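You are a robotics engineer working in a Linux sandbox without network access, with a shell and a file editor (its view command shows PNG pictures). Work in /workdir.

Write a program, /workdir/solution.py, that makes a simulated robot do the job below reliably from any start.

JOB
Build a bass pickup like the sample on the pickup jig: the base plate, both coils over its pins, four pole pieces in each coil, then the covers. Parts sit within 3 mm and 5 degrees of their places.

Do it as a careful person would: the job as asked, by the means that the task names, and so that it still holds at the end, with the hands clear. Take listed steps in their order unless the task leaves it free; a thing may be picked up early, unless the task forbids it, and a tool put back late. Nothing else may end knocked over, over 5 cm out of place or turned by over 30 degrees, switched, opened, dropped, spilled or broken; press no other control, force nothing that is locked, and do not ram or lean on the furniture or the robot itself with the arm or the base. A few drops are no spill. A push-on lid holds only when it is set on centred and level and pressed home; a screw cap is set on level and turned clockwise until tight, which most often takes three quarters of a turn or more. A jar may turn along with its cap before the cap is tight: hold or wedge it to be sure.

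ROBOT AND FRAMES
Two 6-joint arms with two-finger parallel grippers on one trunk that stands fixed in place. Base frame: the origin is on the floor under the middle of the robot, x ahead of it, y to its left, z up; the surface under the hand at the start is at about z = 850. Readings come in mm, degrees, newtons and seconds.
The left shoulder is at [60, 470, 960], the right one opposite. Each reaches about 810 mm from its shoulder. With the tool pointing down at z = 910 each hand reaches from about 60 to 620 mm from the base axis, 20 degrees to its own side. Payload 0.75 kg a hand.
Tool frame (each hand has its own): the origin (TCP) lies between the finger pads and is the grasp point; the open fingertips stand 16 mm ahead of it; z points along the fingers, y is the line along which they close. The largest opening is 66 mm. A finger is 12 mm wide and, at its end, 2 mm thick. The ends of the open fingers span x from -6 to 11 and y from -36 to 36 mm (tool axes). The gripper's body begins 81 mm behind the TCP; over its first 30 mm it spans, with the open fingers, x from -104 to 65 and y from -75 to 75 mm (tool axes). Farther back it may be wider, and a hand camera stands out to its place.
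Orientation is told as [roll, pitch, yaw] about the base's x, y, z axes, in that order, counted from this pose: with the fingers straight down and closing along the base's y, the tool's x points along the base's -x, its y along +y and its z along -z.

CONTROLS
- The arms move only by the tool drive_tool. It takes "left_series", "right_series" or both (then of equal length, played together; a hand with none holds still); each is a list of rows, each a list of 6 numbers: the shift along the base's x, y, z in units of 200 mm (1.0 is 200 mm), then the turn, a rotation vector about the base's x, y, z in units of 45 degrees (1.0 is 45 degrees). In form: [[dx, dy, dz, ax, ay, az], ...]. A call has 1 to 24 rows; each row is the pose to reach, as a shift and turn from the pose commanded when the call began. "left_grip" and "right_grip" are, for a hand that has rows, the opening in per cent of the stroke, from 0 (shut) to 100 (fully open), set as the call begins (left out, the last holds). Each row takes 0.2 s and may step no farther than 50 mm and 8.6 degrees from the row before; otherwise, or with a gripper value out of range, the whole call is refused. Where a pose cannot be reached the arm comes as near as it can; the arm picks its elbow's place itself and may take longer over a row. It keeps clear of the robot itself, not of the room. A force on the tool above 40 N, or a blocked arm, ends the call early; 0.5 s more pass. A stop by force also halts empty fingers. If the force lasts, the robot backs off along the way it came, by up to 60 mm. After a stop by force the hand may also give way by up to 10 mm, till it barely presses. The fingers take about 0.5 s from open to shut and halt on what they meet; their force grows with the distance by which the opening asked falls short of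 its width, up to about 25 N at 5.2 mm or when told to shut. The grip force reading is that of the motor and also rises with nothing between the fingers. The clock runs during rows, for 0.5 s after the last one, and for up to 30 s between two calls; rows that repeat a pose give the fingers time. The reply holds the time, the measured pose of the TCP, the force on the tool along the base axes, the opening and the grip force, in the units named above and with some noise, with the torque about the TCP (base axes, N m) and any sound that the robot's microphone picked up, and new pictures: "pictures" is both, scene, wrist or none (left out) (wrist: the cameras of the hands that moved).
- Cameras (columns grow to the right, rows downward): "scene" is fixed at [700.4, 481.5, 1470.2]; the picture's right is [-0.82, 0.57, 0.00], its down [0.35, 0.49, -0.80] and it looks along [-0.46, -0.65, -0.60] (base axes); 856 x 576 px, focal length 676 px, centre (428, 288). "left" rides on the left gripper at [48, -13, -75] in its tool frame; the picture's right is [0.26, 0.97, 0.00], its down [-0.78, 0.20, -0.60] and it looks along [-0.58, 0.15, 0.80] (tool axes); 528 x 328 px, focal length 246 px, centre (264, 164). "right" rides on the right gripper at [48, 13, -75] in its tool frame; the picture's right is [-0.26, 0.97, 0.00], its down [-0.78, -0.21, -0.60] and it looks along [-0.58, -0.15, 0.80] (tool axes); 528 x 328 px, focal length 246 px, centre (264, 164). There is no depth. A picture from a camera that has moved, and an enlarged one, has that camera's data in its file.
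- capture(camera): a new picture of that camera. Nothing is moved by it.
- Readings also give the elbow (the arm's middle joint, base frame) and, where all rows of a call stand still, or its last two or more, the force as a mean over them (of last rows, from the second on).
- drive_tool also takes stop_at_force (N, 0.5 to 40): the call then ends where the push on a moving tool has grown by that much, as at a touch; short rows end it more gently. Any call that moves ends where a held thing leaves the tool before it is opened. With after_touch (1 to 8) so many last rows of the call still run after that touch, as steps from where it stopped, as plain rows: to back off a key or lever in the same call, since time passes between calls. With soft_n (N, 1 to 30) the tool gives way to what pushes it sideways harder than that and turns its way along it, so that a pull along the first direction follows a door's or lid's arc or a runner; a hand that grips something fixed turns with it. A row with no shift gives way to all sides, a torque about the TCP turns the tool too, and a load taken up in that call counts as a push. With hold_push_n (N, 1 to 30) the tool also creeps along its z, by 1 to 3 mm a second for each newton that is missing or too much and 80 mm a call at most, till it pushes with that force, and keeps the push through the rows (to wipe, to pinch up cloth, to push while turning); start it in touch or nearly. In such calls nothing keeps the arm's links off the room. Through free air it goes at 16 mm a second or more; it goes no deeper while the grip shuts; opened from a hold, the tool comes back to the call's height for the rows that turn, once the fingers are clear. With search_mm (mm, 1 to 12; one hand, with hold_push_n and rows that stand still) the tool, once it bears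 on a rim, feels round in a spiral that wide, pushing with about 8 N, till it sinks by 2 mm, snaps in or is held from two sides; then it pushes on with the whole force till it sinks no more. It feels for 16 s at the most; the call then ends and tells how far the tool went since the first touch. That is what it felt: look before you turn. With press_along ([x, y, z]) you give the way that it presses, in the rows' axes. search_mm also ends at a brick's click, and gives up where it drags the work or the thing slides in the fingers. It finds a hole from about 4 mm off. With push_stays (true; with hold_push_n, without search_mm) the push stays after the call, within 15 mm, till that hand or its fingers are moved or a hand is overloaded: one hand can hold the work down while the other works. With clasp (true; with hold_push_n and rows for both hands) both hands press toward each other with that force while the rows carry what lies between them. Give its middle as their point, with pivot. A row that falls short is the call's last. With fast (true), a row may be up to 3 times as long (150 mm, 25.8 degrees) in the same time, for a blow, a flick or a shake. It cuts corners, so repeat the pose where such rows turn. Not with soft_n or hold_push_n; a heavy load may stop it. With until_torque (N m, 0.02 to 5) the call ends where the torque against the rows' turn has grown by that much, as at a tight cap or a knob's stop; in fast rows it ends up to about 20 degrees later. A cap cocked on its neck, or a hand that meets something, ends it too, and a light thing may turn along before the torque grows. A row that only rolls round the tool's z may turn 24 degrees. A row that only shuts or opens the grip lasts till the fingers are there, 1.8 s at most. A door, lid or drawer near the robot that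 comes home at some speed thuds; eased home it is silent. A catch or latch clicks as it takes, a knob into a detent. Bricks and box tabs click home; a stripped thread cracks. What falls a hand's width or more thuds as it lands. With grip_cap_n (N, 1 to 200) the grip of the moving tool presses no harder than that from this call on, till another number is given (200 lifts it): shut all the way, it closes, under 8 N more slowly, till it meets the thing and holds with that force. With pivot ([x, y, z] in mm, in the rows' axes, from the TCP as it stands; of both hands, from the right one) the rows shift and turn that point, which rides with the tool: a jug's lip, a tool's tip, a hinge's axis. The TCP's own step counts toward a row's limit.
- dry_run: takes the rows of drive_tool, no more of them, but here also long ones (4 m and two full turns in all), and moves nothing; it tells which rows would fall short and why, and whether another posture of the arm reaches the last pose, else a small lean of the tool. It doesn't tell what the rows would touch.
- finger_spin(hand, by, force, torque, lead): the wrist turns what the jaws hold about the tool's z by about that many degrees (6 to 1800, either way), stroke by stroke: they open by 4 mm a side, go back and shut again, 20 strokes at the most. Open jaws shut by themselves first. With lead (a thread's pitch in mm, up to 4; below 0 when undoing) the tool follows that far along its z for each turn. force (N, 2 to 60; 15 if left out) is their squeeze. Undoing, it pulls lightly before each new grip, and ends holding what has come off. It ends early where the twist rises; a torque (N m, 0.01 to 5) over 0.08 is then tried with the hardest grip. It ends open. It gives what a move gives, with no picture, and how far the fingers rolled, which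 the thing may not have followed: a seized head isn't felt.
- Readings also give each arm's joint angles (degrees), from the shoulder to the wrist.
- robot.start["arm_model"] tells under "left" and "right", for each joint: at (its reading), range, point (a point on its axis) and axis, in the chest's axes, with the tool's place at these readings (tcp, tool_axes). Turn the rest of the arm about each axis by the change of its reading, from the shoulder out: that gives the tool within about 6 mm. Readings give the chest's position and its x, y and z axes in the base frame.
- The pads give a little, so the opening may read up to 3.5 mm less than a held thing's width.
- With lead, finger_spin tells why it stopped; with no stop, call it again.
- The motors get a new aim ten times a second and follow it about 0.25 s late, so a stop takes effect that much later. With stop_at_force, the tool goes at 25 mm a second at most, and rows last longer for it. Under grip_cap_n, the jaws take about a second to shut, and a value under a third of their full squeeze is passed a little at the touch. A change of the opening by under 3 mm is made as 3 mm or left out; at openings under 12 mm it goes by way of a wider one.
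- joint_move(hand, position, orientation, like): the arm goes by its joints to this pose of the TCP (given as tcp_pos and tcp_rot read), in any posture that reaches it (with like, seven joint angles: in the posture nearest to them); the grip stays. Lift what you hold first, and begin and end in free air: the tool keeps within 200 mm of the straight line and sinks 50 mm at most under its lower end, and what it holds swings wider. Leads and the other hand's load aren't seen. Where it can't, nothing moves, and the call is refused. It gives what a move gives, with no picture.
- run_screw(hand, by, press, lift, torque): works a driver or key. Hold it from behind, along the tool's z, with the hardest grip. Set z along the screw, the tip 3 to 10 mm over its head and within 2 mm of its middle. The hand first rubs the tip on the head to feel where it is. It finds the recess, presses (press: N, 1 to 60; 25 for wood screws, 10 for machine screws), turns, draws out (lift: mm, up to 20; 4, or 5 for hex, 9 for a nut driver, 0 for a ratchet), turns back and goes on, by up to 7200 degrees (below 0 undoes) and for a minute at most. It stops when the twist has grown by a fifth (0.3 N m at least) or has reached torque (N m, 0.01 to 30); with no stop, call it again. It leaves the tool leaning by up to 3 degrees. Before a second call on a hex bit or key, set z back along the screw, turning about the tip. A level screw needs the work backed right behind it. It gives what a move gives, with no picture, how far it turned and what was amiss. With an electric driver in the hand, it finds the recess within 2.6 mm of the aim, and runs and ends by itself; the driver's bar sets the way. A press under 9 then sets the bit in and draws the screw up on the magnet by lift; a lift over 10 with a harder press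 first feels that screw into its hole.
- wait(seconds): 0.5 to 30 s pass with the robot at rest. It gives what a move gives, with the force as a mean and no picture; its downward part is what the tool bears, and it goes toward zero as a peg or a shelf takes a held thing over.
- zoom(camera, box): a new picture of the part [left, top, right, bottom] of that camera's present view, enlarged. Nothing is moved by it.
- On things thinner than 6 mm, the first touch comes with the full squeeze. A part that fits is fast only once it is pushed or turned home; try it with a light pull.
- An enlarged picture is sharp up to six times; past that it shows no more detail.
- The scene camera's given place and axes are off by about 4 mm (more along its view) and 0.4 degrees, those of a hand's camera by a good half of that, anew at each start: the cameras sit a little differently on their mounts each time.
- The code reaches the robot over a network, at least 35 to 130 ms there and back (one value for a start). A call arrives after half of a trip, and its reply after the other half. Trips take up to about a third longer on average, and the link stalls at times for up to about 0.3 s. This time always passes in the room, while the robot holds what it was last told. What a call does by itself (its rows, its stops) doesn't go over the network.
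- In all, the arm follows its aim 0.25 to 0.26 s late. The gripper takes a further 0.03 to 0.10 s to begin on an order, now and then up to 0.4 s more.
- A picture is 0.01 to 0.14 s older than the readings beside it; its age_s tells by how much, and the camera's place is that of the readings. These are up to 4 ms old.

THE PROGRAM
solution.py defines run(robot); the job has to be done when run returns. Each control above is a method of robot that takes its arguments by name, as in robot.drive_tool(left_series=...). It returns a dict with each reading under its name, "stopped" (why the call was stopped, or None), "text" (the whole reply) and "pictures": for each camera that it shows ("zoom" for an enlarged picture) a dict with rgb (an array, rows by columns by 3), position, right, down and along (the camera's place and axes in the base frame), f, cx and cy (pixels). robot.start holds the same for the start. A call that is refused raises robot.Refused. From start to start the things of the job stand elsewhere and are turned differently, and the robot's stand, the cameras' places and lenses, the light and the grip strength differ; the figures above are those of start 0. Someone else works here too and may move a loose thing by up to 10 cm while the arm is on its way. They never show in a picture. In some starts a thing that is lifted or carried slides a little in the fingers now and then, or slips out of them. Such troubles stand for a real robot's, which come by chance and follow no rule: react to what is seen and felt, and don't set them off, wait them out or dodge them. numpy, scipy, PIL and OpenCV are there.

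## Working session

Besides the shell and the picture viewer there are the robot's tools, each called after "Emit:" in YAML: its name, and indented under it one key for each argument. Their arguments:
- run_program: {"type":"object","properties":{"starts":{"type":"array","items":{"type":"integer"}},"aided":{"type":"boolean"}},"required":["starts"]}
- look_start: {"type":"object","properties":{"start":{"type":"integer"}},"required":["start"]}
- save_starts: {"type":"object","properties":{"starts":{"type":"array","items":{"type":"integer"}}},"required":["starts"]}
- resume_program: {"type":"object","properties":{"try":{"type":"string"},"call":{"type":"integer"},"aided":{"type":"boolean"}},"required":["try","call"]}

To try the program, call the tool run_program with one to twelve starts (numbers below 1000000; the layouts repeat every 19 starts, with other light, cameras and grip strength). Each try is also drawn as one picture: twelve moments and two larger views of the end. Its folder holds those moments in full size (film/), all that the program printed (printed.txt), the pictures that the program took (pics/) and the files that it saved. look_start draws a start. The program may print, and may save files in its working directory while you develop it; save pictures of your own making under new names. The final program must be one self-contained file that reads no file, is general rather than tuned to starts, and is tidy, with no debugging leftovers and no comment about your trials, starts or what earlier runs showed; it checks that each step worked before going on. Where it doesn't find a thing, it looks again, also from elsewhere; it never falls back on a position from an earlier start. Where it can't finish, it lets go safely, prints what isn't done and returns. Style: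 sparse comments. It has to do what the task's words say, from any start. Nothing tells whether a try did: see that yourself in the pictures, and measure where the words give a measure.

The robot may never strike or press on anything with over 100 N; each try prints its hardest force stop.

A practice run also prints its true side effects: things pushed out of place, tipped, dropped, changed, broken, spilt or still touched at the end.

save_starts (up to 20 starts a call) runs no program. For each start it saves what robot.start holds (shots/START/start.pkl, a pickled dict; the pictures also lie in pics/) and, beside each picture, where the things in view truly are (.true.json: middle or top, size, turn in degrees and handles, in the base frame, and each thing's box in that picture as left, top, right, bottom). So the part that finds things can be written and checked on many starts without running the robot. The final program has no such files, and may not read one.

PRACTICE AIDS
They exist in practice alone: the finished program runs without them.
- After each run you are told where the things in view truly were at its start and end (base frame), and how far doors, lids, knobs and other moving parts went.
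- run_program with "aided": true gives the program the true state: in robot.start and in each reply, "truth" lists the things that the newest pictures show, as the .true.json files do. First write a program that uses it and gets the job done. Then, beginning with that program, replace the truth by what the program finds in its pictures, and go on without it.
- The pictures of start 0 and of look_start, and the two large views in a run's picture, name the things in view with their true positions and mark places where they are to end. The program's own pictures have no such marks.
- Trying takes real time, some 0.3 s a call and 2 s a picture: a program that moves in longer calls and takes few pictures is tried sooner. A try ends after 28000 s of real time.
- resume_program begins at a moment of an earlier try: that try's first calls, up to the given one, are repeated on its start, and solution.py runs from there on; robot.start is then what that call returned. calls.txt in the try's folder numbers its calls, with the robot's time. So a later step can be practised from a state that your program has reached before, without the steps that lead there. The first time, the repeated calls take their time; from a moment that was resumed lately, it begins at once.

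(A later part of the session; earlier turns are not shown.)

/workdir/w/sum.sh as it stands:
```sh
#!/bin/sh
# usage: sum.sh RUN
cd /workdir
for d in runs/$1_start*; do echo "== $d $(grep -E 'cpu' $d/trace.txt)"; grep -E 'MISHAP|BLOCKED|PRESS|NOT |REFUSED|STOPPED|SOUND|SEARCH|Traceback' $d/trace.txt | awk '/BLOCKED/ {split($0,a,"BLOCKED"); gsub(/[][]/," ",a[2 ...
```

Emit:
run_program:
  starts: [76,77,78,79,80,81,82,83,84,85,87,89]

```text
start 76: the program ran to its end; ended at 676 s after 667 calls; force stops 0; side effects: none; picture: runs/019_start76/film.png
truly, at the start (base frame, mm): base plate middle [358.0, -41.0, 867.0], turned -83.0 degrees; pickup coil middle [304.0, -284.0, 857.0], turned 56.0 degrees; pickup cover middle [458.0, -545.0, 858.0], turned -158.0 degrees; pole piece middle [419.0, 115.0, 859.0], turned -102.0 degrees; pole piece middle [499.0, 97.0, 859.0], turned -14.0 degrees; pole piece middle [422.0, -43.0, 859.0], turned -103.0 degrees; pole piece middle [455.0, -95.0, 867.0], turned -90.0 degrees; pickup coil middle [450.0, -431.0, 857.0], turned -26.0 degrees; pickup cover middle [536.0, -457.0, 858.0], turned -167.0 degrees; pole piece middle [319.0, 79.0, 859.0], turned 73.0 degrees; pole piece middle [454.0, 135.0, 859.0], turned -10.0 degrees; pole piece middle [492.0, 126.0, 859.0], turned 106.0 degrees; pole piece middle [495.0, -95.0, 867.0], turned -90.0 degrees; plate rest middle [358.0, -41.0, 856.0], turned -83.0 degrees; pole piece holder middle [475.0, -35.0, 857.0], turned -90.0 degrees; sample pickup middle [511.0, -250.0, 877.0], turned -90.0 degrees
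truly, at the end (base frame, mm): base plate middle [385.0, -250.0, 875.0], turned 90.0 degrees; pickup coil middle [401.0, -220.0, 881.0], turned 90.0 degrees; pickup cover middle [368.0, -280.0, 882.0], turned -90.0 degrees; pole piece middle [368.0, -286.0, 883.0], turned 124.0 degrees; pole piece middle [368.0, -298.0, 883.0], turned -13.0 degrees; pole piece middle [401.0, -214.0, 883.0], turned 153.0 degrees; pole piece middle [402.0, -238.0, 883.0], turned -120.0 degrees; pickup coil middle [368.0, -279.0, 881.0], turned 90.0 degrees; pickup cover middle [401.0, -220.0, 882.0], turned -90.0 degrees; pole piece middle [401.0, -202.0, 883.0], turned 104.0 degrees; pole piece middle [368.0, -273.0, 883.0], turned -143.0 degrees; pole piece middle [368.0, -262.0, 883.0], turned -28.0 degrees; pole piece middle [402.0, -226.0, 883.0], turned -32.0 degrees; sample pickup middle [511.0, -250.0, 877.0], turned -90.0 degrees; nine-volt battery middle [635.0, -415.0, 874.0], turned -117.0 degrees
truly, parts that move: workbox handle turns from 0 (shut) to 72 (open) degrees: -0 at the start, -0 to -0 on the way, -0 at the end

start 77: the program ran to its end; ended at 857 s after 820 calls; force stops 0; side effects: none; picture: runs/019_start77/film.png
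truly, at the start (base frame, mm): base plate middle [428.0, 43.0, 867.0], turned -97.0 degrees; pickup coil middle [369.0, -295.0, 857.0], turned -129.0 degrees; pickup cover middle [393.0, -408.0, 858.0], turned 127.0 degrees; pole piece middle [471.0, 217.0, 859.0], turned 13.0 degrees; pole piece middle [431.0, 175.0, 859.0], turned 65.0 degrees; pole piece middle [401.0, 187.0, 859.0], turned -149.0 degrees; pole piece middle [505.0, 5.0, 867.0], turned -90.0 degrees; pickup coil middle [499.0, -371.0, 857.0], turned -76.0 degrees; pickup cover middle [611.0, -318.0, 858.0], turned 163.0 degrees; pole piece middle [376.0, 216.0, 859.0], turned -65.0 degrees; pole piece middle [484.0, 178.0, 859.0], turned -27.0 degrees; pole piece middle [545.0, 45.0, 867.0], turned -90.0 degrees; pole piece middle [545.0, 5.0, 867.0], turned -90.0 degrees; plate rest middle [428.0, 43.0, 856.0], turned -97.0 degrees; pole piece holder middle [525.0, 65.0, 857.0], turned -90.0 degrees; guitar pick middle [648.0, 258.0, 851.0], turned -53.0 degrees
truly, at the end (base frame, mm): base plate middle [435.0, -150.0, 875.0], turned -90.0 degrees; pickup coil middle [418.0, -180.0, 881.0], turned -90.0 degrees; pickup cover middle [418.0, -180.0, 882.0], turned -90.0 degrees; pole piece middle [453.0, -114.0, 883.0], turned 12.0 degrees; pole piece middle [418.0, -161.0, 883.0], turned -134.0 degrees; pole piece middle [452.0, -138.0, 883.0], turned -134.0 degrees; pole piece middle [418.0, -198.0, 883.0], turned -44.0 degrees; pickup coil middle [452.0, -120.0, 881.0], turned -90.0 degrees; pickup cover middle [452.0, -120.0, 882.0], turned -90.0 degrees; pole piece middle [452.0, -126.0, 883.0], turned 130.0 degrees; pole piece middle [452.0, -102.0, 883.0], turned -42.0 degrees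; pole piece middle [418.0, -174.0, 883.0], turned -59.0 degrees; pole piece middle [418.0, -186.0, 883.0], turned -59.0 degrees
Trying again: the pole is not where it was put
Trying again: something is in the way of the pole

start 78: the program ran to its end; ended at 587 s after 570 calls; force stops 0; side effects: none; picture: runs/019_start78/film.png
truly, at the start (base frame, mm): base plate middle [310.0, 115.0, 867.0], turned -90.0 degrees; pickup coil middle [328.0, -339.0, 857.0], turned -41.0 degrees; pickup cover middle [453.0, -294.0, 858.0], turned 53.0 degrees; pole piece middle [365.0, 119.0, 859.0], turned -49.0 degrees; pole piece middle [328.0, 245.0, 859.0], turned -160.0 degrees; pole piece middle [455.0, 248.0, 859.0], turned -99.0 degrees; pole piece middle [413.0, 45.0, 867.0], turned -99.0 degrees; pickup coil middle [279.0, -409.0, 857.0], turned -30.0 degrees; pickup cover middle [254.0, -290.0, 858.0], turned -98.0 degrees; pole piece middle [274.0, 242.0, 859.0], turned -76.0 degrees; pole piece middle [402.0, 228.0, 859.0], turned 43.0 degrees; pole piece middle [373.0, 161.0, 859.0], turned 87.0 degrees; pole piece middle [453.0, 39.0, 867.0], turned -99.0 degrees; plate rest middle [310.0, 115.0, 856.0], turned -90.0 degrees; sample pickup middle [461.0, -100.0, 877.0], turned -90.0 degrees; pole piece holder middle [442.0, 101.0, 857.0], turned -99.0 degrees
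truly, at the end (base frame, mm): base plate middle [335.0, -100.0, 875.0], turned -90.0 degrees; pickup coil middle [318.0, -130.0, 881.0], turned 90.0 degrees; pickup cover middle [352.0, -70.0, 882.0], turned 90.0 degrees; pole piece middle [318.0, -124.0, 883.0], turned 165.0 degrees; pole piece middle [352.0, -76.0, 883.0], turned -24.0 degrees; pole piece middle [353.0, -52.0, 883.0], turned -161.0 degrees; pole piece middle [318.0, -148.0, 883.0], turned -62.0 degrees; pickup coil middle [352.0, -70.0, 881.0], turned 89.0 degrees; pickup cover middle [318.0, -130.0, 882.0], turned -90.0 degrees; pole piece middle [352.0, -64.0, 883.0], turned 56.0 degrees; pole piece middle [352.0, -88.0, 883.0], turned -167.0 degrees; pole piece middle [319.0, -112.0, 883.0], turned 102.0 degrees; pole piece middle [318.0, -136.0, 883.0], turned 105.0 degrees; plate rest middle [310.0, 115.0, 856.0], turned -90.0 degrees; nine-volt battery middle [585.0, -265.0, 874.0], turned -117.0 degrees
truly, parts that move: workbox handle turns from 0 (shut) to 72 (open) degrees: -0 at the start, -0 to -0 on the way, -0 at the end; front workbox catch turns from 0 (shut) to 180 (open) degrees: 0 at the start, 0 to 0 on the way, 0 at the end

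start 79: the program ran to its end; ended at 674 s after 663 calls; force stops 0; side effects: none; picture: runs/019_start79/film.png
truly, at the start (base frame, mm): base plate middle [310.0, 15.0, 867.0], turned -90.0 degrees; pickup coil middle [262.0, -118.0, 857.0], turned -98.0 degrees; pickup cover middle [501.0, -349.0, 858.0], turned 126.0 degrees; pole piece middle [249.0, 67.0, 859.0], turned -118.0 degrees; pole piece middle [288.0, 132.0, 859.0], turned -117.0 degrees; pole piece middle [399.0, 189.0, 859.0], turned -173.0 degrees; pole piece middle [421.0, -31.0, 867.0], turned -94.0 degrees; pickup coil middle [356.0, -452.0, 857.0], turned 117.0 degrees; pickup cover middle [297.0, -370.0, 858.0], turned 164.0 degrees; pole piece middle [463.0, 115.0, 859.0], turned 160.0 degrees; pole piece middle [368.0, 51.0, 859.0], turned -141.0 degrees; pole piece middle [247.0, 31.0, 859.0], turned 83.0 degrees; pole piece middle [461.0, -34.0, 867.0], turned -94.0 degrees; plate rest middle [310.0, 15.0, 856.0], turned -90.0 degrees; pole piece holder middle [446.0, 28.0, 857.0], turned -94.0 degrees; sample pickup middle [461.0, -200.0, 877.0], turned -90.0 degrees
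truly, at the end (base frame, mm): base plate middle [335.0, -200.0, 875.0], turned 90.0 degrees; pickup coil middle [351.0, -170.0, 881.0], turned -90.0 degrees; pickup cover middle [318.0, -230.0, 882.0], turned -90.0 degrees; pole piece middle [351.0, -152.0, 883.0], turned 106.0 degrees; pole piece middle [318.0, -236.0, 883.0], turned 77.0 degrees; pole piece middle [318.0, -212.0, 883.0], turned -159.0 degrees; pole piece middle [351.0, -189.0, 883.0], turned 104.0 degrees; pickup coil middle [318.0, -230.0, 881.0], turned -90.0 degrees; pickup cover middle [352.0, -170.0, 882.0], turned -90.0 degrees; pole piece middle [317.0, -224.0, 883.0], turned 175.0 degrees; pole piece middle [351.0, -177.0, 883.0], turned -109.0 degrees; pole piece middle [351.0, -164.0, 884.0], turned 99.0 degrees; pole piece middle [318.0, -248.0, 883.0], turned -44.0 degrees; sample pickup middle [461.0, -200.0, 877.0], turned -90.0 degrees; nine-volt battery middle [585.0, -365.0, 874.0], turned -117.0 degrees; guitar pick middle [562.0, 255.0, 851.0], turned -90.0 degrees
truly, parts that move: workbox handle turns from 0 (shut) to 72 (open) degrees: -0 at the start, -0 to -0 on the way, -0 at the end
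Trying again: the pole is not where it was

start 80: the program ran to its end; ended at 640 s after 654 calls; force stops 0; side effects: none; picture: runs/019_start80/film.png
truly, at the start (base frame, mm): base plate middle [362.0, -10.0, 867.0], turned -91.0 degrees; pickup coil middle [328.0, -362.0, 857.0], turned 83.0 degrees; pickup cover middle [429.0, -356.0, 858.0], turned 108.0 degrees; pole piece middle [304.0, 5.0, 859.0], turned 81.0 degrees; pole piece middle [414.0, 161.0, 859.0], turned 21.0 degrees; pole piece middle [460.0, 144.0, 859.0], turned -80.0 degrees; pole piece middle [466.0, -28.0, 867.0], turned -94.0 degrees; pickup coil middle [368.0, -441.0, 857.0], turned 161.0 degrees; pickup cover middle [318.0, -219.0, 858.0], turned -82.0 degrees; pole piece middle [404.0, 95.0, 859.0], turned 123.0 degrees; pole piece middle [516.0, 166.0, 859.0], turned 54.0 degrees; pole piece middle [438.0, 25.0, 854.0], turned -130.0 degrees; pole piece middle [506.0, -31.0, 867.0], turned -94.0 degrees; plate rest middle [362.0, -10.0, 856.0], turned -91.0 degrees; sample pickup middle [511.0, -200.0, 877.0], turned -90.0 degrees; pole piece holder middle [491.0, 30.0, 857.0], turned -94.0 degrees
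truly, at the end (base frame, mm): base plate middle [385.0, -200.0, 875.0], turned 90.0 degrees; pickup coil middle [402.0, -170.0, 881.0], turned 91.0 degrees; pickup cover middle [402.0, -169.0, 882.0], turned -89.0 degrees; pole piece middle [402.0, -152.0, 883.0], turned 102.0 degrees; pole piece middle [369.0, -224.0, 883.0], turned 38.0 degrees; pole piece middle [369.0, -235.0, 883.0], turned -65.0 degrees; pole piece middle [402.0, -187.0, 883.0], turned -45.0 degrees; pickup coil middle [368.0, -230.0, 881.0], turned -90.0 degrees; pickup cover middle [368.0, -230.0, 882.0], turned -90.0 degrees; pole piece middle [368.0, -248.0, 883.0], turned 154.0 degrees; pole piece middle [368.0, -211.0, 883.0], turned -39.0 degrees; pole piece middle [402.0, -163.0, 883.0], turned 136.0 degrees; pole piece middle [402.0, -175.0, 883.0], turned -43.0 degrees; sample pickup middle [511.0, -200.0, 877.0], turned -90.0 degrees; nine-volt battery middle [635.0, -365.0, 874.0], turned -117.0 degrees
truly, parts that move: workbox handle turns from 0 (shut) to 72 (open) degrees: -0 at the start, -0 to -0 on the way, -0 at the end; test button slides from 0 (shut) to 4 (open) mm: -0 at the start, -0 to -0 on the way, -0 at the end
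Trying again: something is in the way of the cover

start 81: the program ran to its end; ended at 559 s after 593 calls; force stops 0; side effects: none; picture: runs/019_start81/film.png
truly, at the start (base frame, mm): base plate middle [312.0, 11.0, 867.0], turned -90.0 degrees; pickup coil middle [499.0, -371.0, 857.0], turned -18.0 degrees; pickup cover middle [328.0, -428.0, 858.0], turned 121.0 degrees; pole piece middle [250.0, 101.0, 859.0], turned 83.0 degrees; pole piece middle [267.0, 142.0, 859.0], turned 55.0 degrees; pole piece middle [242.0, 40.0, 859.0], turned 4.0 degrees; pole piece middle [414.0, -50.0, 867.0], turned -87.0 degrees; pickup coil middle [422.0, -410.0, 857.0], turned 128.0 degrees; pickup cover middle [295.0, -331.0, 858.0], turned -97.0 degrees; pole piece middle [338.0, 151.0, 859.0], turned 158.0 degrees; pole piece middle [368.0, 4.0, 859.0], turned -102.0 degrees; pole piece middle [381.0, 141.0, 859.0], turned -98.0 degrees; pole piece middle [454.0, -48.0, 867.0], turned -87.0 degrees; plate rest middle [312.0, 11.0, 856.0], turned -90.0 degrees; sample pickup middle [461.0, -200.0, 877.0], turned -90.0 degrees; pole piece holder middle [431.0, 11.0, 857.0], turned -87.0 degrees
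truly, at the end (base frame, mm): base plate middle [335.0, -200.0, 875.0], turned 90.0 degrees; pickup coil middle [353.0, -169.0, 881.0], turned 90.0 degrees; pickup cover middle [319.0, -230.0, 882.0], turned -90.0 degrees; pole piece middle [319.0, -247.0, 883.0], turned 107.0 degrees; pole piece middle [319.0, -236.0, 883.0], turned -95.0 degrees; pole piece middle [353.0, -152.0, 883.0], turned 20.0 degrees; pole piece middle [352.0, -187.0, 883.0], turned 166.0 degrees; pickup coil middle [319.0, -229.0, 881.0], turned -90.0 degrees; pickup cover middle [352.0, -170.0, 882.0], turned -90.0 degrees; pole piece middle [319.0, -212.0, 883.0], turned 171.0 degrees; pole piece middle [353.0, -164.0, 883.0], turned -73.0 degrees; pole piece middle [319.0, -223.0, 883.0], turned -79.0 degrees; pole piece middle [352.0, -175.0, 883.0], turned 120.0 degrees; nine-volt battery middle [585.0, -365.0, 874.0], turned -117.0 degrees; sample pickup middle [461.0, -200.0, 877.0], turned -90.0 degrees; guitar pick middle [562.0, 255.0, 851.0], turned -90.0 degrees
truly, parts that move: workbox handle turns from 0 (shut) to 72 (open) degrees: -0 at the start, -0 to -0 on the way, -0 at the end

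start 82: the program ran to its end; ended at 838 s after 787 calls; force stops 0; side effects: none; picture: runs/019_start82/film.png
truly, at the start (base frame, mm): base plate middle [418.0, 108.0, 867.0], turned -91.0 degrees; pickup coil middle [575.0, -249.0, 857.0], turned 97.0 degrees; pickup cover middle [357.0, -52.0, 858.0], turned 111.0 degrees; pole piece middle [360.0, 134.0, 859.0], turned 139.0 degrees; pole piece middle [445.0, 230.0, 859.0], turned -139.0 degrees; pole piece middle [568.0, 139.0, 859.0], turned -55.0 degrees; pole piece middle [505.0, 55.0, 867.0], turned -90.0 degrees; pickup coil middle [486.0, -369.0, 857.0], turned 54.0 degrees; pickup cover middle [467.0, -274.0, 858.0], turned 98.0 degrees; pole piece middle [538.0, 257.0, 859.0], turned -68.0 degrees; pole piece middle [429.0, 284.0, 859.0], turned 150.0 degrees; pole piece middle [545.0, 95.0, 867.0], turned -90.0 degrees; pole piece middle [545.0, 55.0, 867.0], turned -90.0 degrees; plate rest middle [418.0, 108.0, 856.0], turned -91.0 degrees; pole piece holder middle [525.0, 115.0, 857.0], turned -90.0 degrees; sample pickup middle [561.0, -100.0, 877.0], turned -90.0 degrees
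truly, at the end (base frame, mm): base plate middle [435.0, -100.0, 875.0], turned -90.0 degrees; pickup coil middle [418.0, -131.0, 881.0], turned -90.0 degrees; pickup cover middle [418.0, -131.0, 882.0], turned 90.0 degrees; pole piece middle [418.0, -113.0, 883.0], turned 155.0 degrees; pole piece middle [452.0, -52.0, 883.0], turned 162.0 degrees; pole piece middle [451.0, -65.0, 883.0], turned -75.0 degrees; pole piece middle [419.0, -148.0, 883.0], turned -75.0 degrees; pickup coil middle [452.0, -71.0, 881.0], turned -90.0 degrees; pickup cover middle [452.0, -71.0, 882.0], turned -90.0 degrees; pole piece middle [451.0, -77.0, 883.0], turned -73.0 degrees; pole piece middle [452.0, -89.0, 883.0], turned 150.0 degrees; pole piece middle [418.0, -125.0, 883.0], turned -74.0 degrees; pole piece middle [418.0, -137.0, 883.0], turned 115.0 degrees

start 83: the program ran to its end; ended at 816 s after 765 calls; force stops 0; side effects: none; picture: runs/019_start83/film.png
truly, at the start (base frame, mm): base plate middle [295.0, 61.0, 867.0], turned -86.0 degrees; pickup coil middle [270.0, -321.0, 857.0], turned -60.0 degrees; pickup cover middle [493.0, -307.0, 858.0], turned -87.0 degrees; pole piece middle [356.0, 81.0, 859.0], turned 63.0 degrees; pole piece middle [405.0, 246.0, 859.0], turned 73.0 degrees; pole piece middle [405.0, 45.0, 867.0], turned -90.0 degrees; pole piece middle [405.0, 5.0, 867.0], turned -90.0 degrees; pickup coil middle [371.0, -393.0, 857.0], turned -112.0 degrees; pickup cover middle [434.0, -400.0, 858.0], turned 105.0 degrees; pole piece middle [406.0, 180.0, 859.0], turned -111.0 degrees; pole piece middle [331.0, 167.0, 859.0], turned 177.0 degrees; pole piece middle [339.0, 198.0, 859.0], turned -179.0 degrees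; pole piece middle [445.0, 5.0, 867.0], turned -90.0 degrees; plate rest middle [295.0, 61.0, 856.0], turned -86.0 degrees; sample pickup middle [461.0, -150.0, 877.0], turned -90.0 degrees; pole piece holder middle [425.0, 65.0, 857.0], turned -90.0 degrees
truly, at the end (base frame, mm): base plate middle [335.0, -150.0, 875.0], turned 90.0 degrees; pickup coil middle [352.0, -119.0, 881.0], turned -90.0 degrees; pickup cover middle [352.0, -119.0, 882.0], turned -90.0 degrees; pole piece middle [352.0, -113.0, 883.0], turned -102.0 degrees; pole piece middle [317.0, -161.0, 884.0], turned 58.0 degrees; pole piece middle [352.0, -101.0, 883.0], turned -29.0 degrees; pole piece middle [352.0, -137.0, 883.0], turned -60.0 degrees; pickup coil middle [318.0, -179.0, 881.0], turned -90.0 degrees; pickup cover middle [318.0, -179.0, 882.0], turned -90.0 degrees; pole piece middle [317.0, -185.0, 883.0], turned -111.0 degrees; pole piece middle [318.0, -197.0, 883.0], turned 174.0 degrees; pole piece middle [318.0, -173.0, 883.0], turned 180.0 degrees; pole piece middle [352.0, -126.0, 883.0], turned -45.0 degrees; nine-volt battery middle [585.0, -315.0, 874.0], turned -117.0 degrees; sample pickup middle [461.0, -150.0, 877.0], turned -90.0 degrees
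truly, parts that move: workbox handle turns from 0 (shut) to 72 (open) degrees: -0 at the start, -0 to -0 on the way, -0 at the end; front workbox catch turns from 0 (shut) to 180 (open) degrees: 0 at the start, 0 to 0 on the way, 0 at the end

start 84: the program ran to its end; ended at 869 s after 733 calls; force stops 0; side effects: none; picture: runs/019_start84/film.png
truly, at the start (base frame, mm): base plate middle [410.0, 165.0, 867.0], turned -90.0 degrees; pickup coil middle [363.0, -80.0, 857.0], turned 63.0 degrees; pickup cover middle [590.0, -182.0, 858.0], turned -146.0 degrees; pole piece middle [543.0, 147.0, 868.0], turned -43.0 degrees; pole piece middle [382.0, 264.0, 859.0], turned -3.0 degrees; pole piece middle [541.0, 305.0, 859.0], turned 105.0 degrees; pole piece middle [505.0, 105.0, 867.0], turned -90.0 degrees; pickup coil middle [449.0, -270.0, 857.0], turned -155.0 degrees; pickup cover middle [446.0, -196.0, 858.0], turned 145.0 degrees; pole piece middle [483.0, 292.0, 859.0], turned 45.0 degrees; pole piece middle [468.0, 233.0, 859.0], turned 165.0 degrees; pole piece middle [341.0, 181.0, 859.0], turned -148.0 degrees; pole piece middle [545.0, 105.0, 867.0], turned -90.0 degrees; plate rest middle [410.0, 165.0, 856.0], turned -90.0 degrees; pole piece holder middle [525.0, 165.0, 857.0], turned -90.0 degrees; guitar pick middle [648.0, 358.0, 851.0], turned -53.0 degrees
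truly, at the end (base frame, mm): base plate middle [435.0, -51.0, 875.0], turned 90.0 degrees; pickup coil middle [452.0, -20.0, 881.0], turned 90.0 degrees; pickup cover middle [418.0, -80.0, 882.0], turned -90.0 degrees; pole piece middle [452.0, -15.0, 883.0], turned -39.0 degrees; pole piece middle [418.0, -74.0, 883.0], turned -3.0 degrees; pole piece middle [418.0, -98.0, 883.0], turned 92.0 degrees; pole piece middle [451.0, -39.0, 883.0], turned 15.0 degrees; pickup coil middle [418.0, -80.0, 881.0], turned 90.0 degrees; pickup cover middle [452.0, -21.0, 882.0], turned -90.0 degrees; pole piece middle [418.0, -86.0, 883.0], turned -134.0 degrees; pole piece middle [418.0, -62.0, 883.0], turned 76.0 degrees; pole piece middle [452.0, -3.0, 883.0], turned -14.0 degrees; pole piece middle [451.0, -27.0, 884.0], turned 163.0 degrees; plate rest middle [410.0, 165.0, 856.0], turned -90.0 degrees

start 85: the program ran to its end; ended at 633 s after 621 calls; force stops 0; side effects: none; picture: runs/019_start85/film.png
truly, at the start (base frame, mm): base plate middle [347.0, 160.0, 867.0], turned -92.0 degrees; pickup coil middle [337.0, -239.0, 857.0], turned -110.0 degrees; pickup cover middle [495.0, -349.0, 858.0], turned -2.0 degrees; pole piece middle [415.0, 203.0, 859.0], turned 34.0 degrees; pole piece middle [326.0, 280.0, 859.0], turned 175.0 degrees; pole piece middle [331.0, 333.0, 859.0], turned 84.0 degrees; pole piece middle [455.0, 105.0, 867.0], turned -90.0 degrees; pickup coil middle [544.0, -242.0, 857.0], turned -146.0 degrees; pickup cover middle [453.0, -195.0, 858.0], turned 83.0 degrees; pole piece middle [519.0, 164.0, 859.0], turned 103.0 degrees; pole piece middle [413.0, 141.0, 859.0], turned -96.0 degrees; pole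 piece middle [516.0, 301.0, 859.0], turned 125.0 degrees; pole piece middle [495.0, 105.0, 867.0], turned -90.0 degrees; plate rest middle [347.0, 160.0, 856.0], turned -92.0 degrees; pole piece holder middle [475.0, 165.0, 857.0], turned -90.0 degrees; sample pickup middle [511.0, -50.0, 877.0], turned -90.0 degrees
truly, at the end (base frame, mm): base plate middle [385.0, -50.0, 875.0], turned 90.0 degrees; pickup coil middle [403.0, -19.0, 881.0], turned 90.0 degrees; pickup cover middle [369.0, -80.0, 882.0], turned 90.0 degrees; pole piece middle [368.0, -97.0, 883.0], turned 37.0 degrees; pole piece middle [369.0, -85.0, 883.0], turned 174.0 degrees; pole piece middle [369.0, -62.0, 883.0], turned 11.0 degrees; pole piece middle [402.0, -1.0, 883.0], turned -45.0 degrees; pickup coil middle [369.0, -80.0, 881.0], turned -90.0 degrees; pickup cover middle [403.0, -18.0, 882.0], turned -90.0 degrees; pole piece middle [403.0, -37.0, 883.0], turned -107.0 degrees; pole piece middle [402.0, -25.0, 884.0], turned 82.0 degrees; pole piece middle [369.0, -73.0, 883.0], turned -40.0 degrees; pole piece middle [403.0, -13.0, 884.0], turned 151.0 degrees; plate rest middle [347.0, 160.0, 856.0], turned -92.0 degrees; guitar pick middle [598.0, 358.0, 851.0], turned -53.0 degrees; guitar pick middle [612.0, 405.0, 851.0], turned -90.0 degrees

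start 87: the program ran to its end; ended at 554 s after 551 calls; force stops 0; side effects: none; picture: runs/019_start87/film.png
truly, at the start (base frame, mm): base plate middle [332.0, 174.0, 867.0], turned -84.0 degrees; pickup coil middle [254.0, -123.0, 857.0], turned 38.0 degrees; pickup cover middle [518.0, -208.0, 858.0], turned 172.0 degrees; pole piece middle [459.0, 266.0, 859.0], turned 179.0 degrees; pole piece middle [430.0, 337.0, 859.0], turned 85.0 degrees; pole piece middle [377.0, 306.0, 859.0], turned -8.0 degrees; pole piece middle [415.0, 92.0, 867.0], turned -86.0 degrees; pickup coil middle [265.0, -265.0, 857.0], turned 109.0 degrees; pickup cover middle [393.0, -249.0, 858.0], turned -126.0 degrees; pole piece middle [350.0, 337.0, 859.0], turned 122.0 degrees; pole piece middle [261.0, 167.0, 859.0], turned 127.0 degrees; pole piece middle [315.0, 286.0, 859.0], turned 16.0 degrees; pole piece middle [454.0, 94.0, 867.0], turned -86.0 degrees; sample pickup middle [461.0, -50.0, 877.0], turned -90.0 degrees; plate rest middle [332.0, 174.0, 856.0], turned -84.0 degrees; pole piece holder middle [431.0, 153.0, 857.0], turned -86.0 degrees
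truly, at the end (base frame, mm): base plate middle [335.0, -50.0, 875.0], turned 90.0 degrees; pickup coil middle [353.0, -20.0, 881.0], turned 90.0 degrees; pickup cover middle [318.0, -80.0, 882.0], turned -91.0 degrees; pole piece middle [352.0, -2.0, 884.0], turned 118.0 degrees; pole piece middle [318.0, -62.0, 883.0], turned -119.0 degrees; pole piece middle [318.0, -85.0, 883.0], turned 139.0 degrees; pole piece middle [352.0, -38.0, 883.0], turned -15.0 degrees; pickup coil middle [318.0, -80.0, 881.0], turned 89.0 degrees; pickup cover middle [353.0, -21.0, 882.0], turned 90.0 degrees; pole piece middle [318.0, -74.0, 883.0], turned 61.0 degrees; pole piece middle [353.0, -14.0, 883.0], turned -82.0 degrees; pole piece middle [317.0, -98.0, 883.0], turned 134.0 degrees; pole piece middle [352.0, -26.0, 883.0], turned -135.0 degrees; plate rest middle [332.0, 174.0, 856.0], turned -84.0 degrees; guitar pick middle [548.0, 358.0, 851.0], turned -53.0 degrees; guitar pick middle [562.0, 405.0, 851.0], turned -90.0 degrees
Trying again: the plate is not in the fingers

start 89: the program ran to its end; ended at 529 s after 550 calls; force stops 0; side effects: none; picture: runs/019_start89/film.png
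truly, at the start (base frame, mm): base plate middle [360.0, -35.0, 867.0], turned -90.0 degrees; pickup coil middle [544.0, -409.0, 857.0], turned 160.0 degrees; pickup cover middle [435.0, -381.0, 858.0], turned 10.0 degrees; pole piece middle [298.0, 46.0, 859.0], turned -71.0 degrees; pole piece middle [415.0, 57.0, 859.0], turned -88.0 degrees; pole piece middle [425.0, -22.0, 859.0], turned -172.0 degrees; pole piece middle [473.0, -110.0, 867.0], turned -92.0 degrees; pickup coil middle [352.0, -486.0, 857.0], turned 69.0 degrees; pickup cover middle [459.0, -504.0, 858.0], turned -115.0 degrees; pole piece middle [376.0, 95.0, 859.0], turned -150.0 degrees; pole piece middle [296.0, -20.0, 859.0], turned -70.0 degrees; pole piece middle [306.0, 81.0, 859.0], turned 140.0 degrees; pole piece middle [513.0, -112.0, 867.0], turned -92.0 degrees; plate rest middle [360.0, -35.0, 856.0], turned -90.0 degrees; sample pickup middle [511.0, -250.0, 877.0], turned -90.0 degrees; pole piece holder middle [496.0, -51.0, 857.0], turned -92.0 degrees
truly, at the end (base frame, mm): base plate middle [385.0, -250.0, 875.0], turned 90.0 degrees; pickup coil middle [402.0, -219.0, 881.0], turned -90.0 degrees; pickup cover middle [403.0, -219.0, 882.0], turned 90.0 degrees; pole piece middle [369.0, -297.0, 883.0], turned 157.0 degrees; pole piece middle [369.0, -285.0, 883.0], turned 136.0 degrees; pole piece middle [402.0, -213.0, 883.0], turned 70.0 degrees; pole piece middle [402.0, -237.0, 883.0], turned 105.0 degrees; pickup coil middle [368.0, -280.0, 881.0], turned 91.0 degrees; pickup cover middle [368.0, -279.0, 882.0], turned -89.0 degrees; pole piece middle [368.0, -261.0, 883.0], turned -119.0 degrees; pole piece middle [402.0, -201.0, 883.0], turned -41.0 degrees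; pole piece middle [369.0, -274.0, 883.0], turned 170.0 degrees; pole piece middle [402.0, -225.0, 883.0], turned 120.0 degrees; sample pickup middle [511.0, -250.0, 877.0], turned -90.0 degrees; nine-volt battery middle [635.0, -415.0, 874.0], turned -117.0 degrees
truly, parts that move: workbox handle turns from 0 (shut) to 72 (open) degrees: -0 at the start, -0 to -0 on the way, -0 at the end; test button slides from 0 (shut) to 4 (open) mm: -0 at the start, -0 to -0 on the way, -0 at the end
Trying again: the coil is not where it was
```

```bash
cd /workdir; cp -r src src_019; w/sum.sh 019; for s in 77 79 80 89; do echo "=== $s"; n=$(grep MISHAP runs/019_start$s/trace.txt | head -1 | awk -F'[][ ]' '{print $2}'); awk -F'[][ ]' -v n=$n '$2>=n-9 && $2<=n+6' runs/019_start$s/trace.txt | grep -vE 'match (jig|plate|holder)' | grep -v '      move' | sed 's/  */ /g' | cut -c1-130 | tail -12; done
```

```text
== runs/019_start76 [667 676s] cpu 92
[36] SEARCH pole None [149] BLOCKED [1.4 3.5] 9.8 
== runs/019_start77 [820 857s] cpu 111
[382] BLOCKED [2.8 6.7] 11.4 [394] MISHAP the pole is not where it was put [394] SEARCH pole [396. -4. 859.5] [576] BLOCKED [1.3 2.8] 8.2 [576] MISHAP something is in the way of the pole 
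== runs/019_start78 [570 586s] cpu 71

== runs/019_start79 [663 674s] cpu 105
[36] SEARCH pole None [133] BLOCKED [1.9 2.7] 12.3 [252] BLOCKED [1.5 3.8] 11.7 [346] MISHAP the pole is not where it was [346] SEARCH pole [ 605.54 -362.25 857.04] 
== runs/019_start80 [654 640s] cpu 102
[35] SEARCH pole None [572] BLOCKED [1.3 3. ] 12.8 [572] MISHAP something is in the way of the cover 
== runs/019_start81 [593 559s] cpu 68
[108] BLOCKED [1.5 3.5] 10.0 [230] BLOCKED [1.5 3.4] 12.7 
== runs/019_start82 [787 838s] cpu 193
[36] SEARCH pole None [192] BLOCKED [2.4 2.8] 9.7 
== runs/019_start83 [765 816s] cpu 130
[36] SEARCH pole None [183] BLOCKED [1.4 3.2] 9.5 [230] BLOCKED [1.4 2.7] 10.5 [360] BLOCKED [2.1 4.2] 12.7 [476] BLOCKED [1. 3.2] 10.3 
== runs/019_start84 [731 869s] cpu 184
[34] SEARCH pole None [251] REFUSED joint_move {'hand': 'left', 'position': [488.47191915776 [253] REFUSED joint_move {'hand': 'left', 'position': [450.56774559780 
== runs/019_start85 [620 633s] cpu 102
[199] REFUSED joint_move {'hand': 'left', 'position': [402.66983037372 [308] BLOCKED [1.1 3.1] 11.2 
== runs/019_start87 [551 554s] cpu 51
[50] STOPPED joint_move stopped (left hand): the held thing left the t [50] MISHAP the plate is not in the fingers [54] SEARCH plate [314.23 142.79 886.06] 
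== runs/019_start89 [550 529s] cpu 40
[120] MISHAP the coil is not where it was [120] SEARCH coil [ 354.44 -481.63 856.99] [335] BLOCKED [1.7 3.4] 12.6 [346] BLOCKED [0.5 3.5] 9.9 
=== 77
[389 401s] match pole q 0.09 n 64 chi 11 [-4.9 -2.2 -0.2] [-0. 0. 0.]
[389 401s] match pole+ q 0.17 n 64 chi 51 [-9. -7.4 -0.1] [-0. 0. 0.]
[392 406s] grip l 66.0 -> 65.8
[394 407s] match pole q 0.05 n 64 chi 11 [ 1.5 -5.3 -0.1] [-0.2 0. -0.1]
[394 407s] match pole+ q 0.13 n 64 chi 35 [-3.6 -9.1 -0.3] [-0. 0.1 -0. ]
[394 407s] MISHAP the pole is not where it was put
[394 407s] SEARCH pole [396. -4. 859.5]
[394 407s] EXAMINE pole [396. -4. 860.] 50 -35
[397 414s] grip r 66.0 -> 66.0
[399 415s] detect pole *(384,0,3 t89)0.51 (386,-1,4 t89)0.41 (408,-26,4 t89)0.17 (403,-24,9 t0)0.15 hints 0
[399 415s] ROUTE pole [393. -5.3 854. ] yaw 149.1 tilt 90.0 cost 5.4 left spot [372. -68. 850.] yaw 90.1 tilt 0.0
=== 79
[341 334s] PLACED pole [0.7 0.03]
[341 334s] ROUTE pole [ 607. -363.1 847.7] yaw 0.4 tilt 10.5 cost 3.2 right spot [ 412. -364. 850.] yaw 90.4 tilt 0.0
[344 338s] grip r 20.0 -> 19.6
[346 340s] match pole q 0.04 n 64 chi 2 [-0.8 -0.2 -0.2] [-0.1 0.1 0. ]
[346 340s] match pole+ q 0.31 n 64 chi 597 [-0.4 -0.1 8.5] [13.9 1.9 0. ]
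[346 340s] MISHAP the pole is not where it was
[346 340s] SEARCH pole [ 605.54 -362.25 857.04]
[346 340s] EXAMINE pole [ 606. -362. 860.] 50 -35
[349 344s] grip r 66.0 -> 65.6
[351 345s] match cover q 0.70 n 16 chi 2 [ 0.8 -0.5 -0. ] [-0. -0.1 -0.1]
[351 345s] detect pole (601,-363,9 t0)0.33 (601,-363,9 t0)0.27 (595,-376,9 t0)0.23 (588,-360,4 t89)0.21 hints 1
[351 345s] EXAMINE pole [ 602. -363. 860.] 25 0
=== 80
[563 564s] grip r 42.0 -> 42.4
[565 565s] match cover q 0.69 n 142 chi 2 [ 0.4 -0.3 0.3] [-0.1 0. 0. ]
[568 567s] match cover q 0.68 n 142 chi 1 [ 0.1 -0.2 0.1] [ 0. 0. -0.]
[572 570s] BLOCKED [1.3 3. ] 12.8
[572 570s] MISHAP something is in the way of the cover
[573 571s] grip r 48.1 -> 47.0
[576 574s] ROUTE cover [ 427.7 -357.8 850. ] yaw 107.9 tilt 0.0 cost 0.3 right goal [ 400.8 -171.6 873.3] yaw 90.6 tilt 0.2
=== 89
[114 120s] ROUTE coil [ 354.4 -481.6 850. ] yaw 68.7 tilt 0.0 cost 0.2 right goal [ 370.3 -278. 873. ] yaw 90.7 tilt 0.0
[118 124s] grip r 36.0 -> 36.3
[120 126s] match coil q 0.01 n 146 chi 0 [-0. 0. -0.] [0. 0. 0.]
[120 126s] match coil+ q 0.04 n 150 chi 2403 [12.5 -9.2 0. ] [ -0. -0. -10.9]
[120 126s] MISHAP the coil is not where it was
[120 126s] SEARCH coil [ 354.44 -481.63 856.99]
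[120 126s] EXAMINE coil [ 354. -482. 860.] 50 -35
[123 130s] grip r 66.0 -> 65.9
[125 131s] match cover q 0.67 n 36 chi 0 [-0.1 0.1 0.1] [ 0. 0. -0.]
[125 131s] match cover q 0.66 n 145 chi 1 [-0.3 -0. -0.2] [-0. -0. -0.1]
[125 131s] detect coil *(409,-557,6 t0)0.45 (409,-558,5 t0)0.41 (417,-534,7 t0)0.11 (418,-536,5 t2)0.07 hints 0
[125 131s] ROUTE coil [ 409.2 -557.9 849.9] yaw 69.5 tilt 0.0 cost 0.2 right goal [ 370.6 -277.9 873.1] yaw 90.7 tilt 0.0
```

```bash
cd /workdir; grep -c 'known rest' runs/019*/trace.txt | tr '\n' ' ' | sed 's/runs.019_start//g; s/.trace.txt//g'; echo; grep -E 'known (rest|plate)|detect rest' runs/019_start77/trace.txt | cut -c1-150; f(){ awk -F'[][ ]' -v a=$2 -v b=$3 '$2>=a && $2<=b' runs/019_start$1/trace.txt | grep -E 'ROUTE|move|BLOCK|grip' | sed 's/  */ /g' | cut -c1-122; }; f 77 378 383; echo; f 77 562 577 | grep -v 'cost inf' | tail -11; echo; f 80 566 586;  grep -E 'detect pole.*\((60[0-9]|59[0-9]),-36' runs/019_start79/trace.txt | cut -c1-260 | head -5
```

```text
76:1 77:0 78:1 79:1 80:1 81:1 82:1 83:1 84:1 85:1 87:1 89:0 
[11 4s]   detect rest (428,48,6 t0)0.32 hints 0
[36 36s] known plate [430.2  43.3 861.4] yaw 83.9 tilt 0.1
[380 394s] move l [396. -4. 861.6] miss [ 0.3 -0.4 1.8] off 0.5 F [0.2, -1.3, 4.5] w 6.5
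[381 395s] move l [396. -4. 856.4] miss [ 1.3 -1.7 6.6] off 2.2 F [-0.1, -1.5, 13.4] w 6.5
[382 396s] move l [396. -4. 856.4] miss [ 1.6 -2.2 6.7] off 2.8 F [1.2, -1.5, 11.4] w 6.5
[382 396s] BLOCKED [2.8 6.7] 11.4
[383 397s] move l [397.5 -6.2 862.9] miss [ 0.2 -0.5 0.5] off 0.6 F [3.3, -5.4, 4.1] w 6.5

[564 597s] move l [396.8 -4.9 919.1] miss [0.4 0.2 1. ] off 0.4 F [1.3, -0.4, -3.8] w 14.6
[565 600s] move l [ 250. 470.1 1069.9] miss [0.5 0.4 0.8] off 0.7 F [3.8, -0.7, 1.6] w 14.6
[566 602s] move r [396.4 -4.6 918.5] miss [-2.9 1.8 -0.1] off 3.4 F [-5.3, -7.5, -0.6] w 14.6
[567 603s] move r [396.4 -4.6 905. ] miss [ 0.6 -0.9 -0.9] off 1.1 F [0.2, 1.5, 1.6] w 14.6
[568 604s] grip r 20.0 -> 19.5
[571 606s] move r [396.4 -4.5 878. ] miss [-0.1 -0.7 -1.6] off 0.7 F [0.4, 1.0, 1.0] w 19.5
[574 608s] move r [396.4 -4.5 871. ] miss [ 0.3 -0.1 0.1] off 0.3 F [0.5, 0.6, 3.0] w 19.5
[575 609s] move r [396.4 -4.5 858.5] miss [0.8 0.5 2.9] off 1.0 F [1.7, 0.9, 8.1] w 19.5
[576 610s] move r [396.4 -4.5 858.5] miss [0.9 0.9 2.8] off 1.3 F [0.8, 1.1, 8.2] w 19.5
[576 610s] BLOCKED [1.3 2.8] 8.2
[577 611s] grip r 25.5 -> 25.5

[566 566s] move r [ 316.3 -220.7 875.1] miss [0.2 0.1 0.2] off 0.2 F [-0.4, -1.0, 1.7] w 42.4
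[569 568s] move r [ 316.3 -220.7 868.1] miss [-0.6 0.4 0. ] off 0.7 F [1.3, -0.9, 2.3] w 42.4
[570 569s] move r [ 316.3 -220.7 868.1] miss [ 0.8 0.5 -0.3] off 1.0 F [1.2, 2.9, 1.1] w 42.4
[571 569s] move r [ 316.3 -220.7 860.8] miss [0.9 0.7 3.1] off 1.2 F [-1.8, 0.2, 9.8] w 42.1
[572 570s] move r [ 316.3 -220.7 860.8] miss [1. 0.8 3. ] off 1.3 F [-0.2, -1.1, 12.8] w 42.1
[572 570s] BLOCKED [1.3 3. ] 12.8
[573 571s] grip r 48.1 -> 47.0
[574 572s] move r [ 314.8 -219.8 864.2] miss [0.3 0.2 0.8] off 0.4 F [0.5, 0.3, -3.0] w 48.1
[575 573s] move r [ 314.8 -219.8 875.6] miss [0.9 0.6 0.4] off 1.1 F [0.3, 0.4, -3.8] w 48.1
[576 574s] move r [ 314.8 -219.8 893.6] miss [-0.1 0.5 0.4] off 0.5 F [0.9, 0.9, -2.8] w 48.1
[576 574s] ROUTE cover [ 427.7 -357.8 850. ] yaw 107.9 tilt 0.0 cost 0.3 right goal [ 400.8 -171.6 873.3] yaw 90.6 tilt 0.
[577 574s] move r [ 314.6 -219.4 918. ] miss [0.2 0.2 0.4] off 0.3 F [-0.1, 0.6, -3.4] w 48.1
[578 577s] move r [ 427.7 -357.8 918. ] miss [ 0.1 -0.8 0.1] off 0.8 F [-3.3, -0.6, 0.1] w 48.1
[579 578s] move r [ 427.7 -357.8 902.3] miss [ 0.1 -0.3 0.2] off 0.3 F [-0.8, -0.5, 1.8] w 48.1
[580 579s] grip r 42.0 -> 42.1
[583 581s] move r [ 427.7 -357.8 875.2] miss [-0.2 0.1 0.1] off 0.3 F [0.6, 0.1, 2.5] w 42.1
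[586 582s] move r [ 427.7 -357.8 868.2] miss [-0. -0.2 -0.2] off 0.2 F [0.4, -0.3, 1.9] w 42.1
[36 38s]   detect pole *(289,133,9 t0)0.60 *(400,190,9 t0)0.60 *(250,68,9 t0)0.60 *(248,32,9 t0)0.56 *(369,52,9 t0)0.55 *(464,116,9 t0)0.43 (423,-28,17 t0)0.33 (600,-365,9 t0)0.29 (593,-288,9 t0)0.29 (463,-31,17 t0)0.27 hints 6
[46 47s]   detect pole (423,-28,17 t0)0.33 (593,-288,9 t0)0.29 (600,-365,9 t0)0.28 (463,-31,17 t0)0.27 (426,-28,23 t0)0.24 (320,6,15 t0)0.24 (636,-312,9 t0)0.21 (576,-386,9 t0)0.21 (204,-571,9 t0)0.20 (611,-264,9 t0)0.20 hints 6
[61 74s]   detect pole *(602,-361,7 t10)0.46 (601,-360,9 t0)0.38 (582,-363,4 t89)0.19 (587,-358,4 t89)0.16 hints 0
[351 345s]   detect pole (601,-363,9 t0)0.33 (601,-363,9 t0)0.27 (595,-376,9 t0)0.23 (588,-360,4 t89)0.21 hints 1
[360 358s]   detect pole (596,-366,9 t0)0.25 (583,-369,4 t89)0.25 (596,-366,9 t0)0.24 (610,-360,9 t0)0.18 hints 1
```

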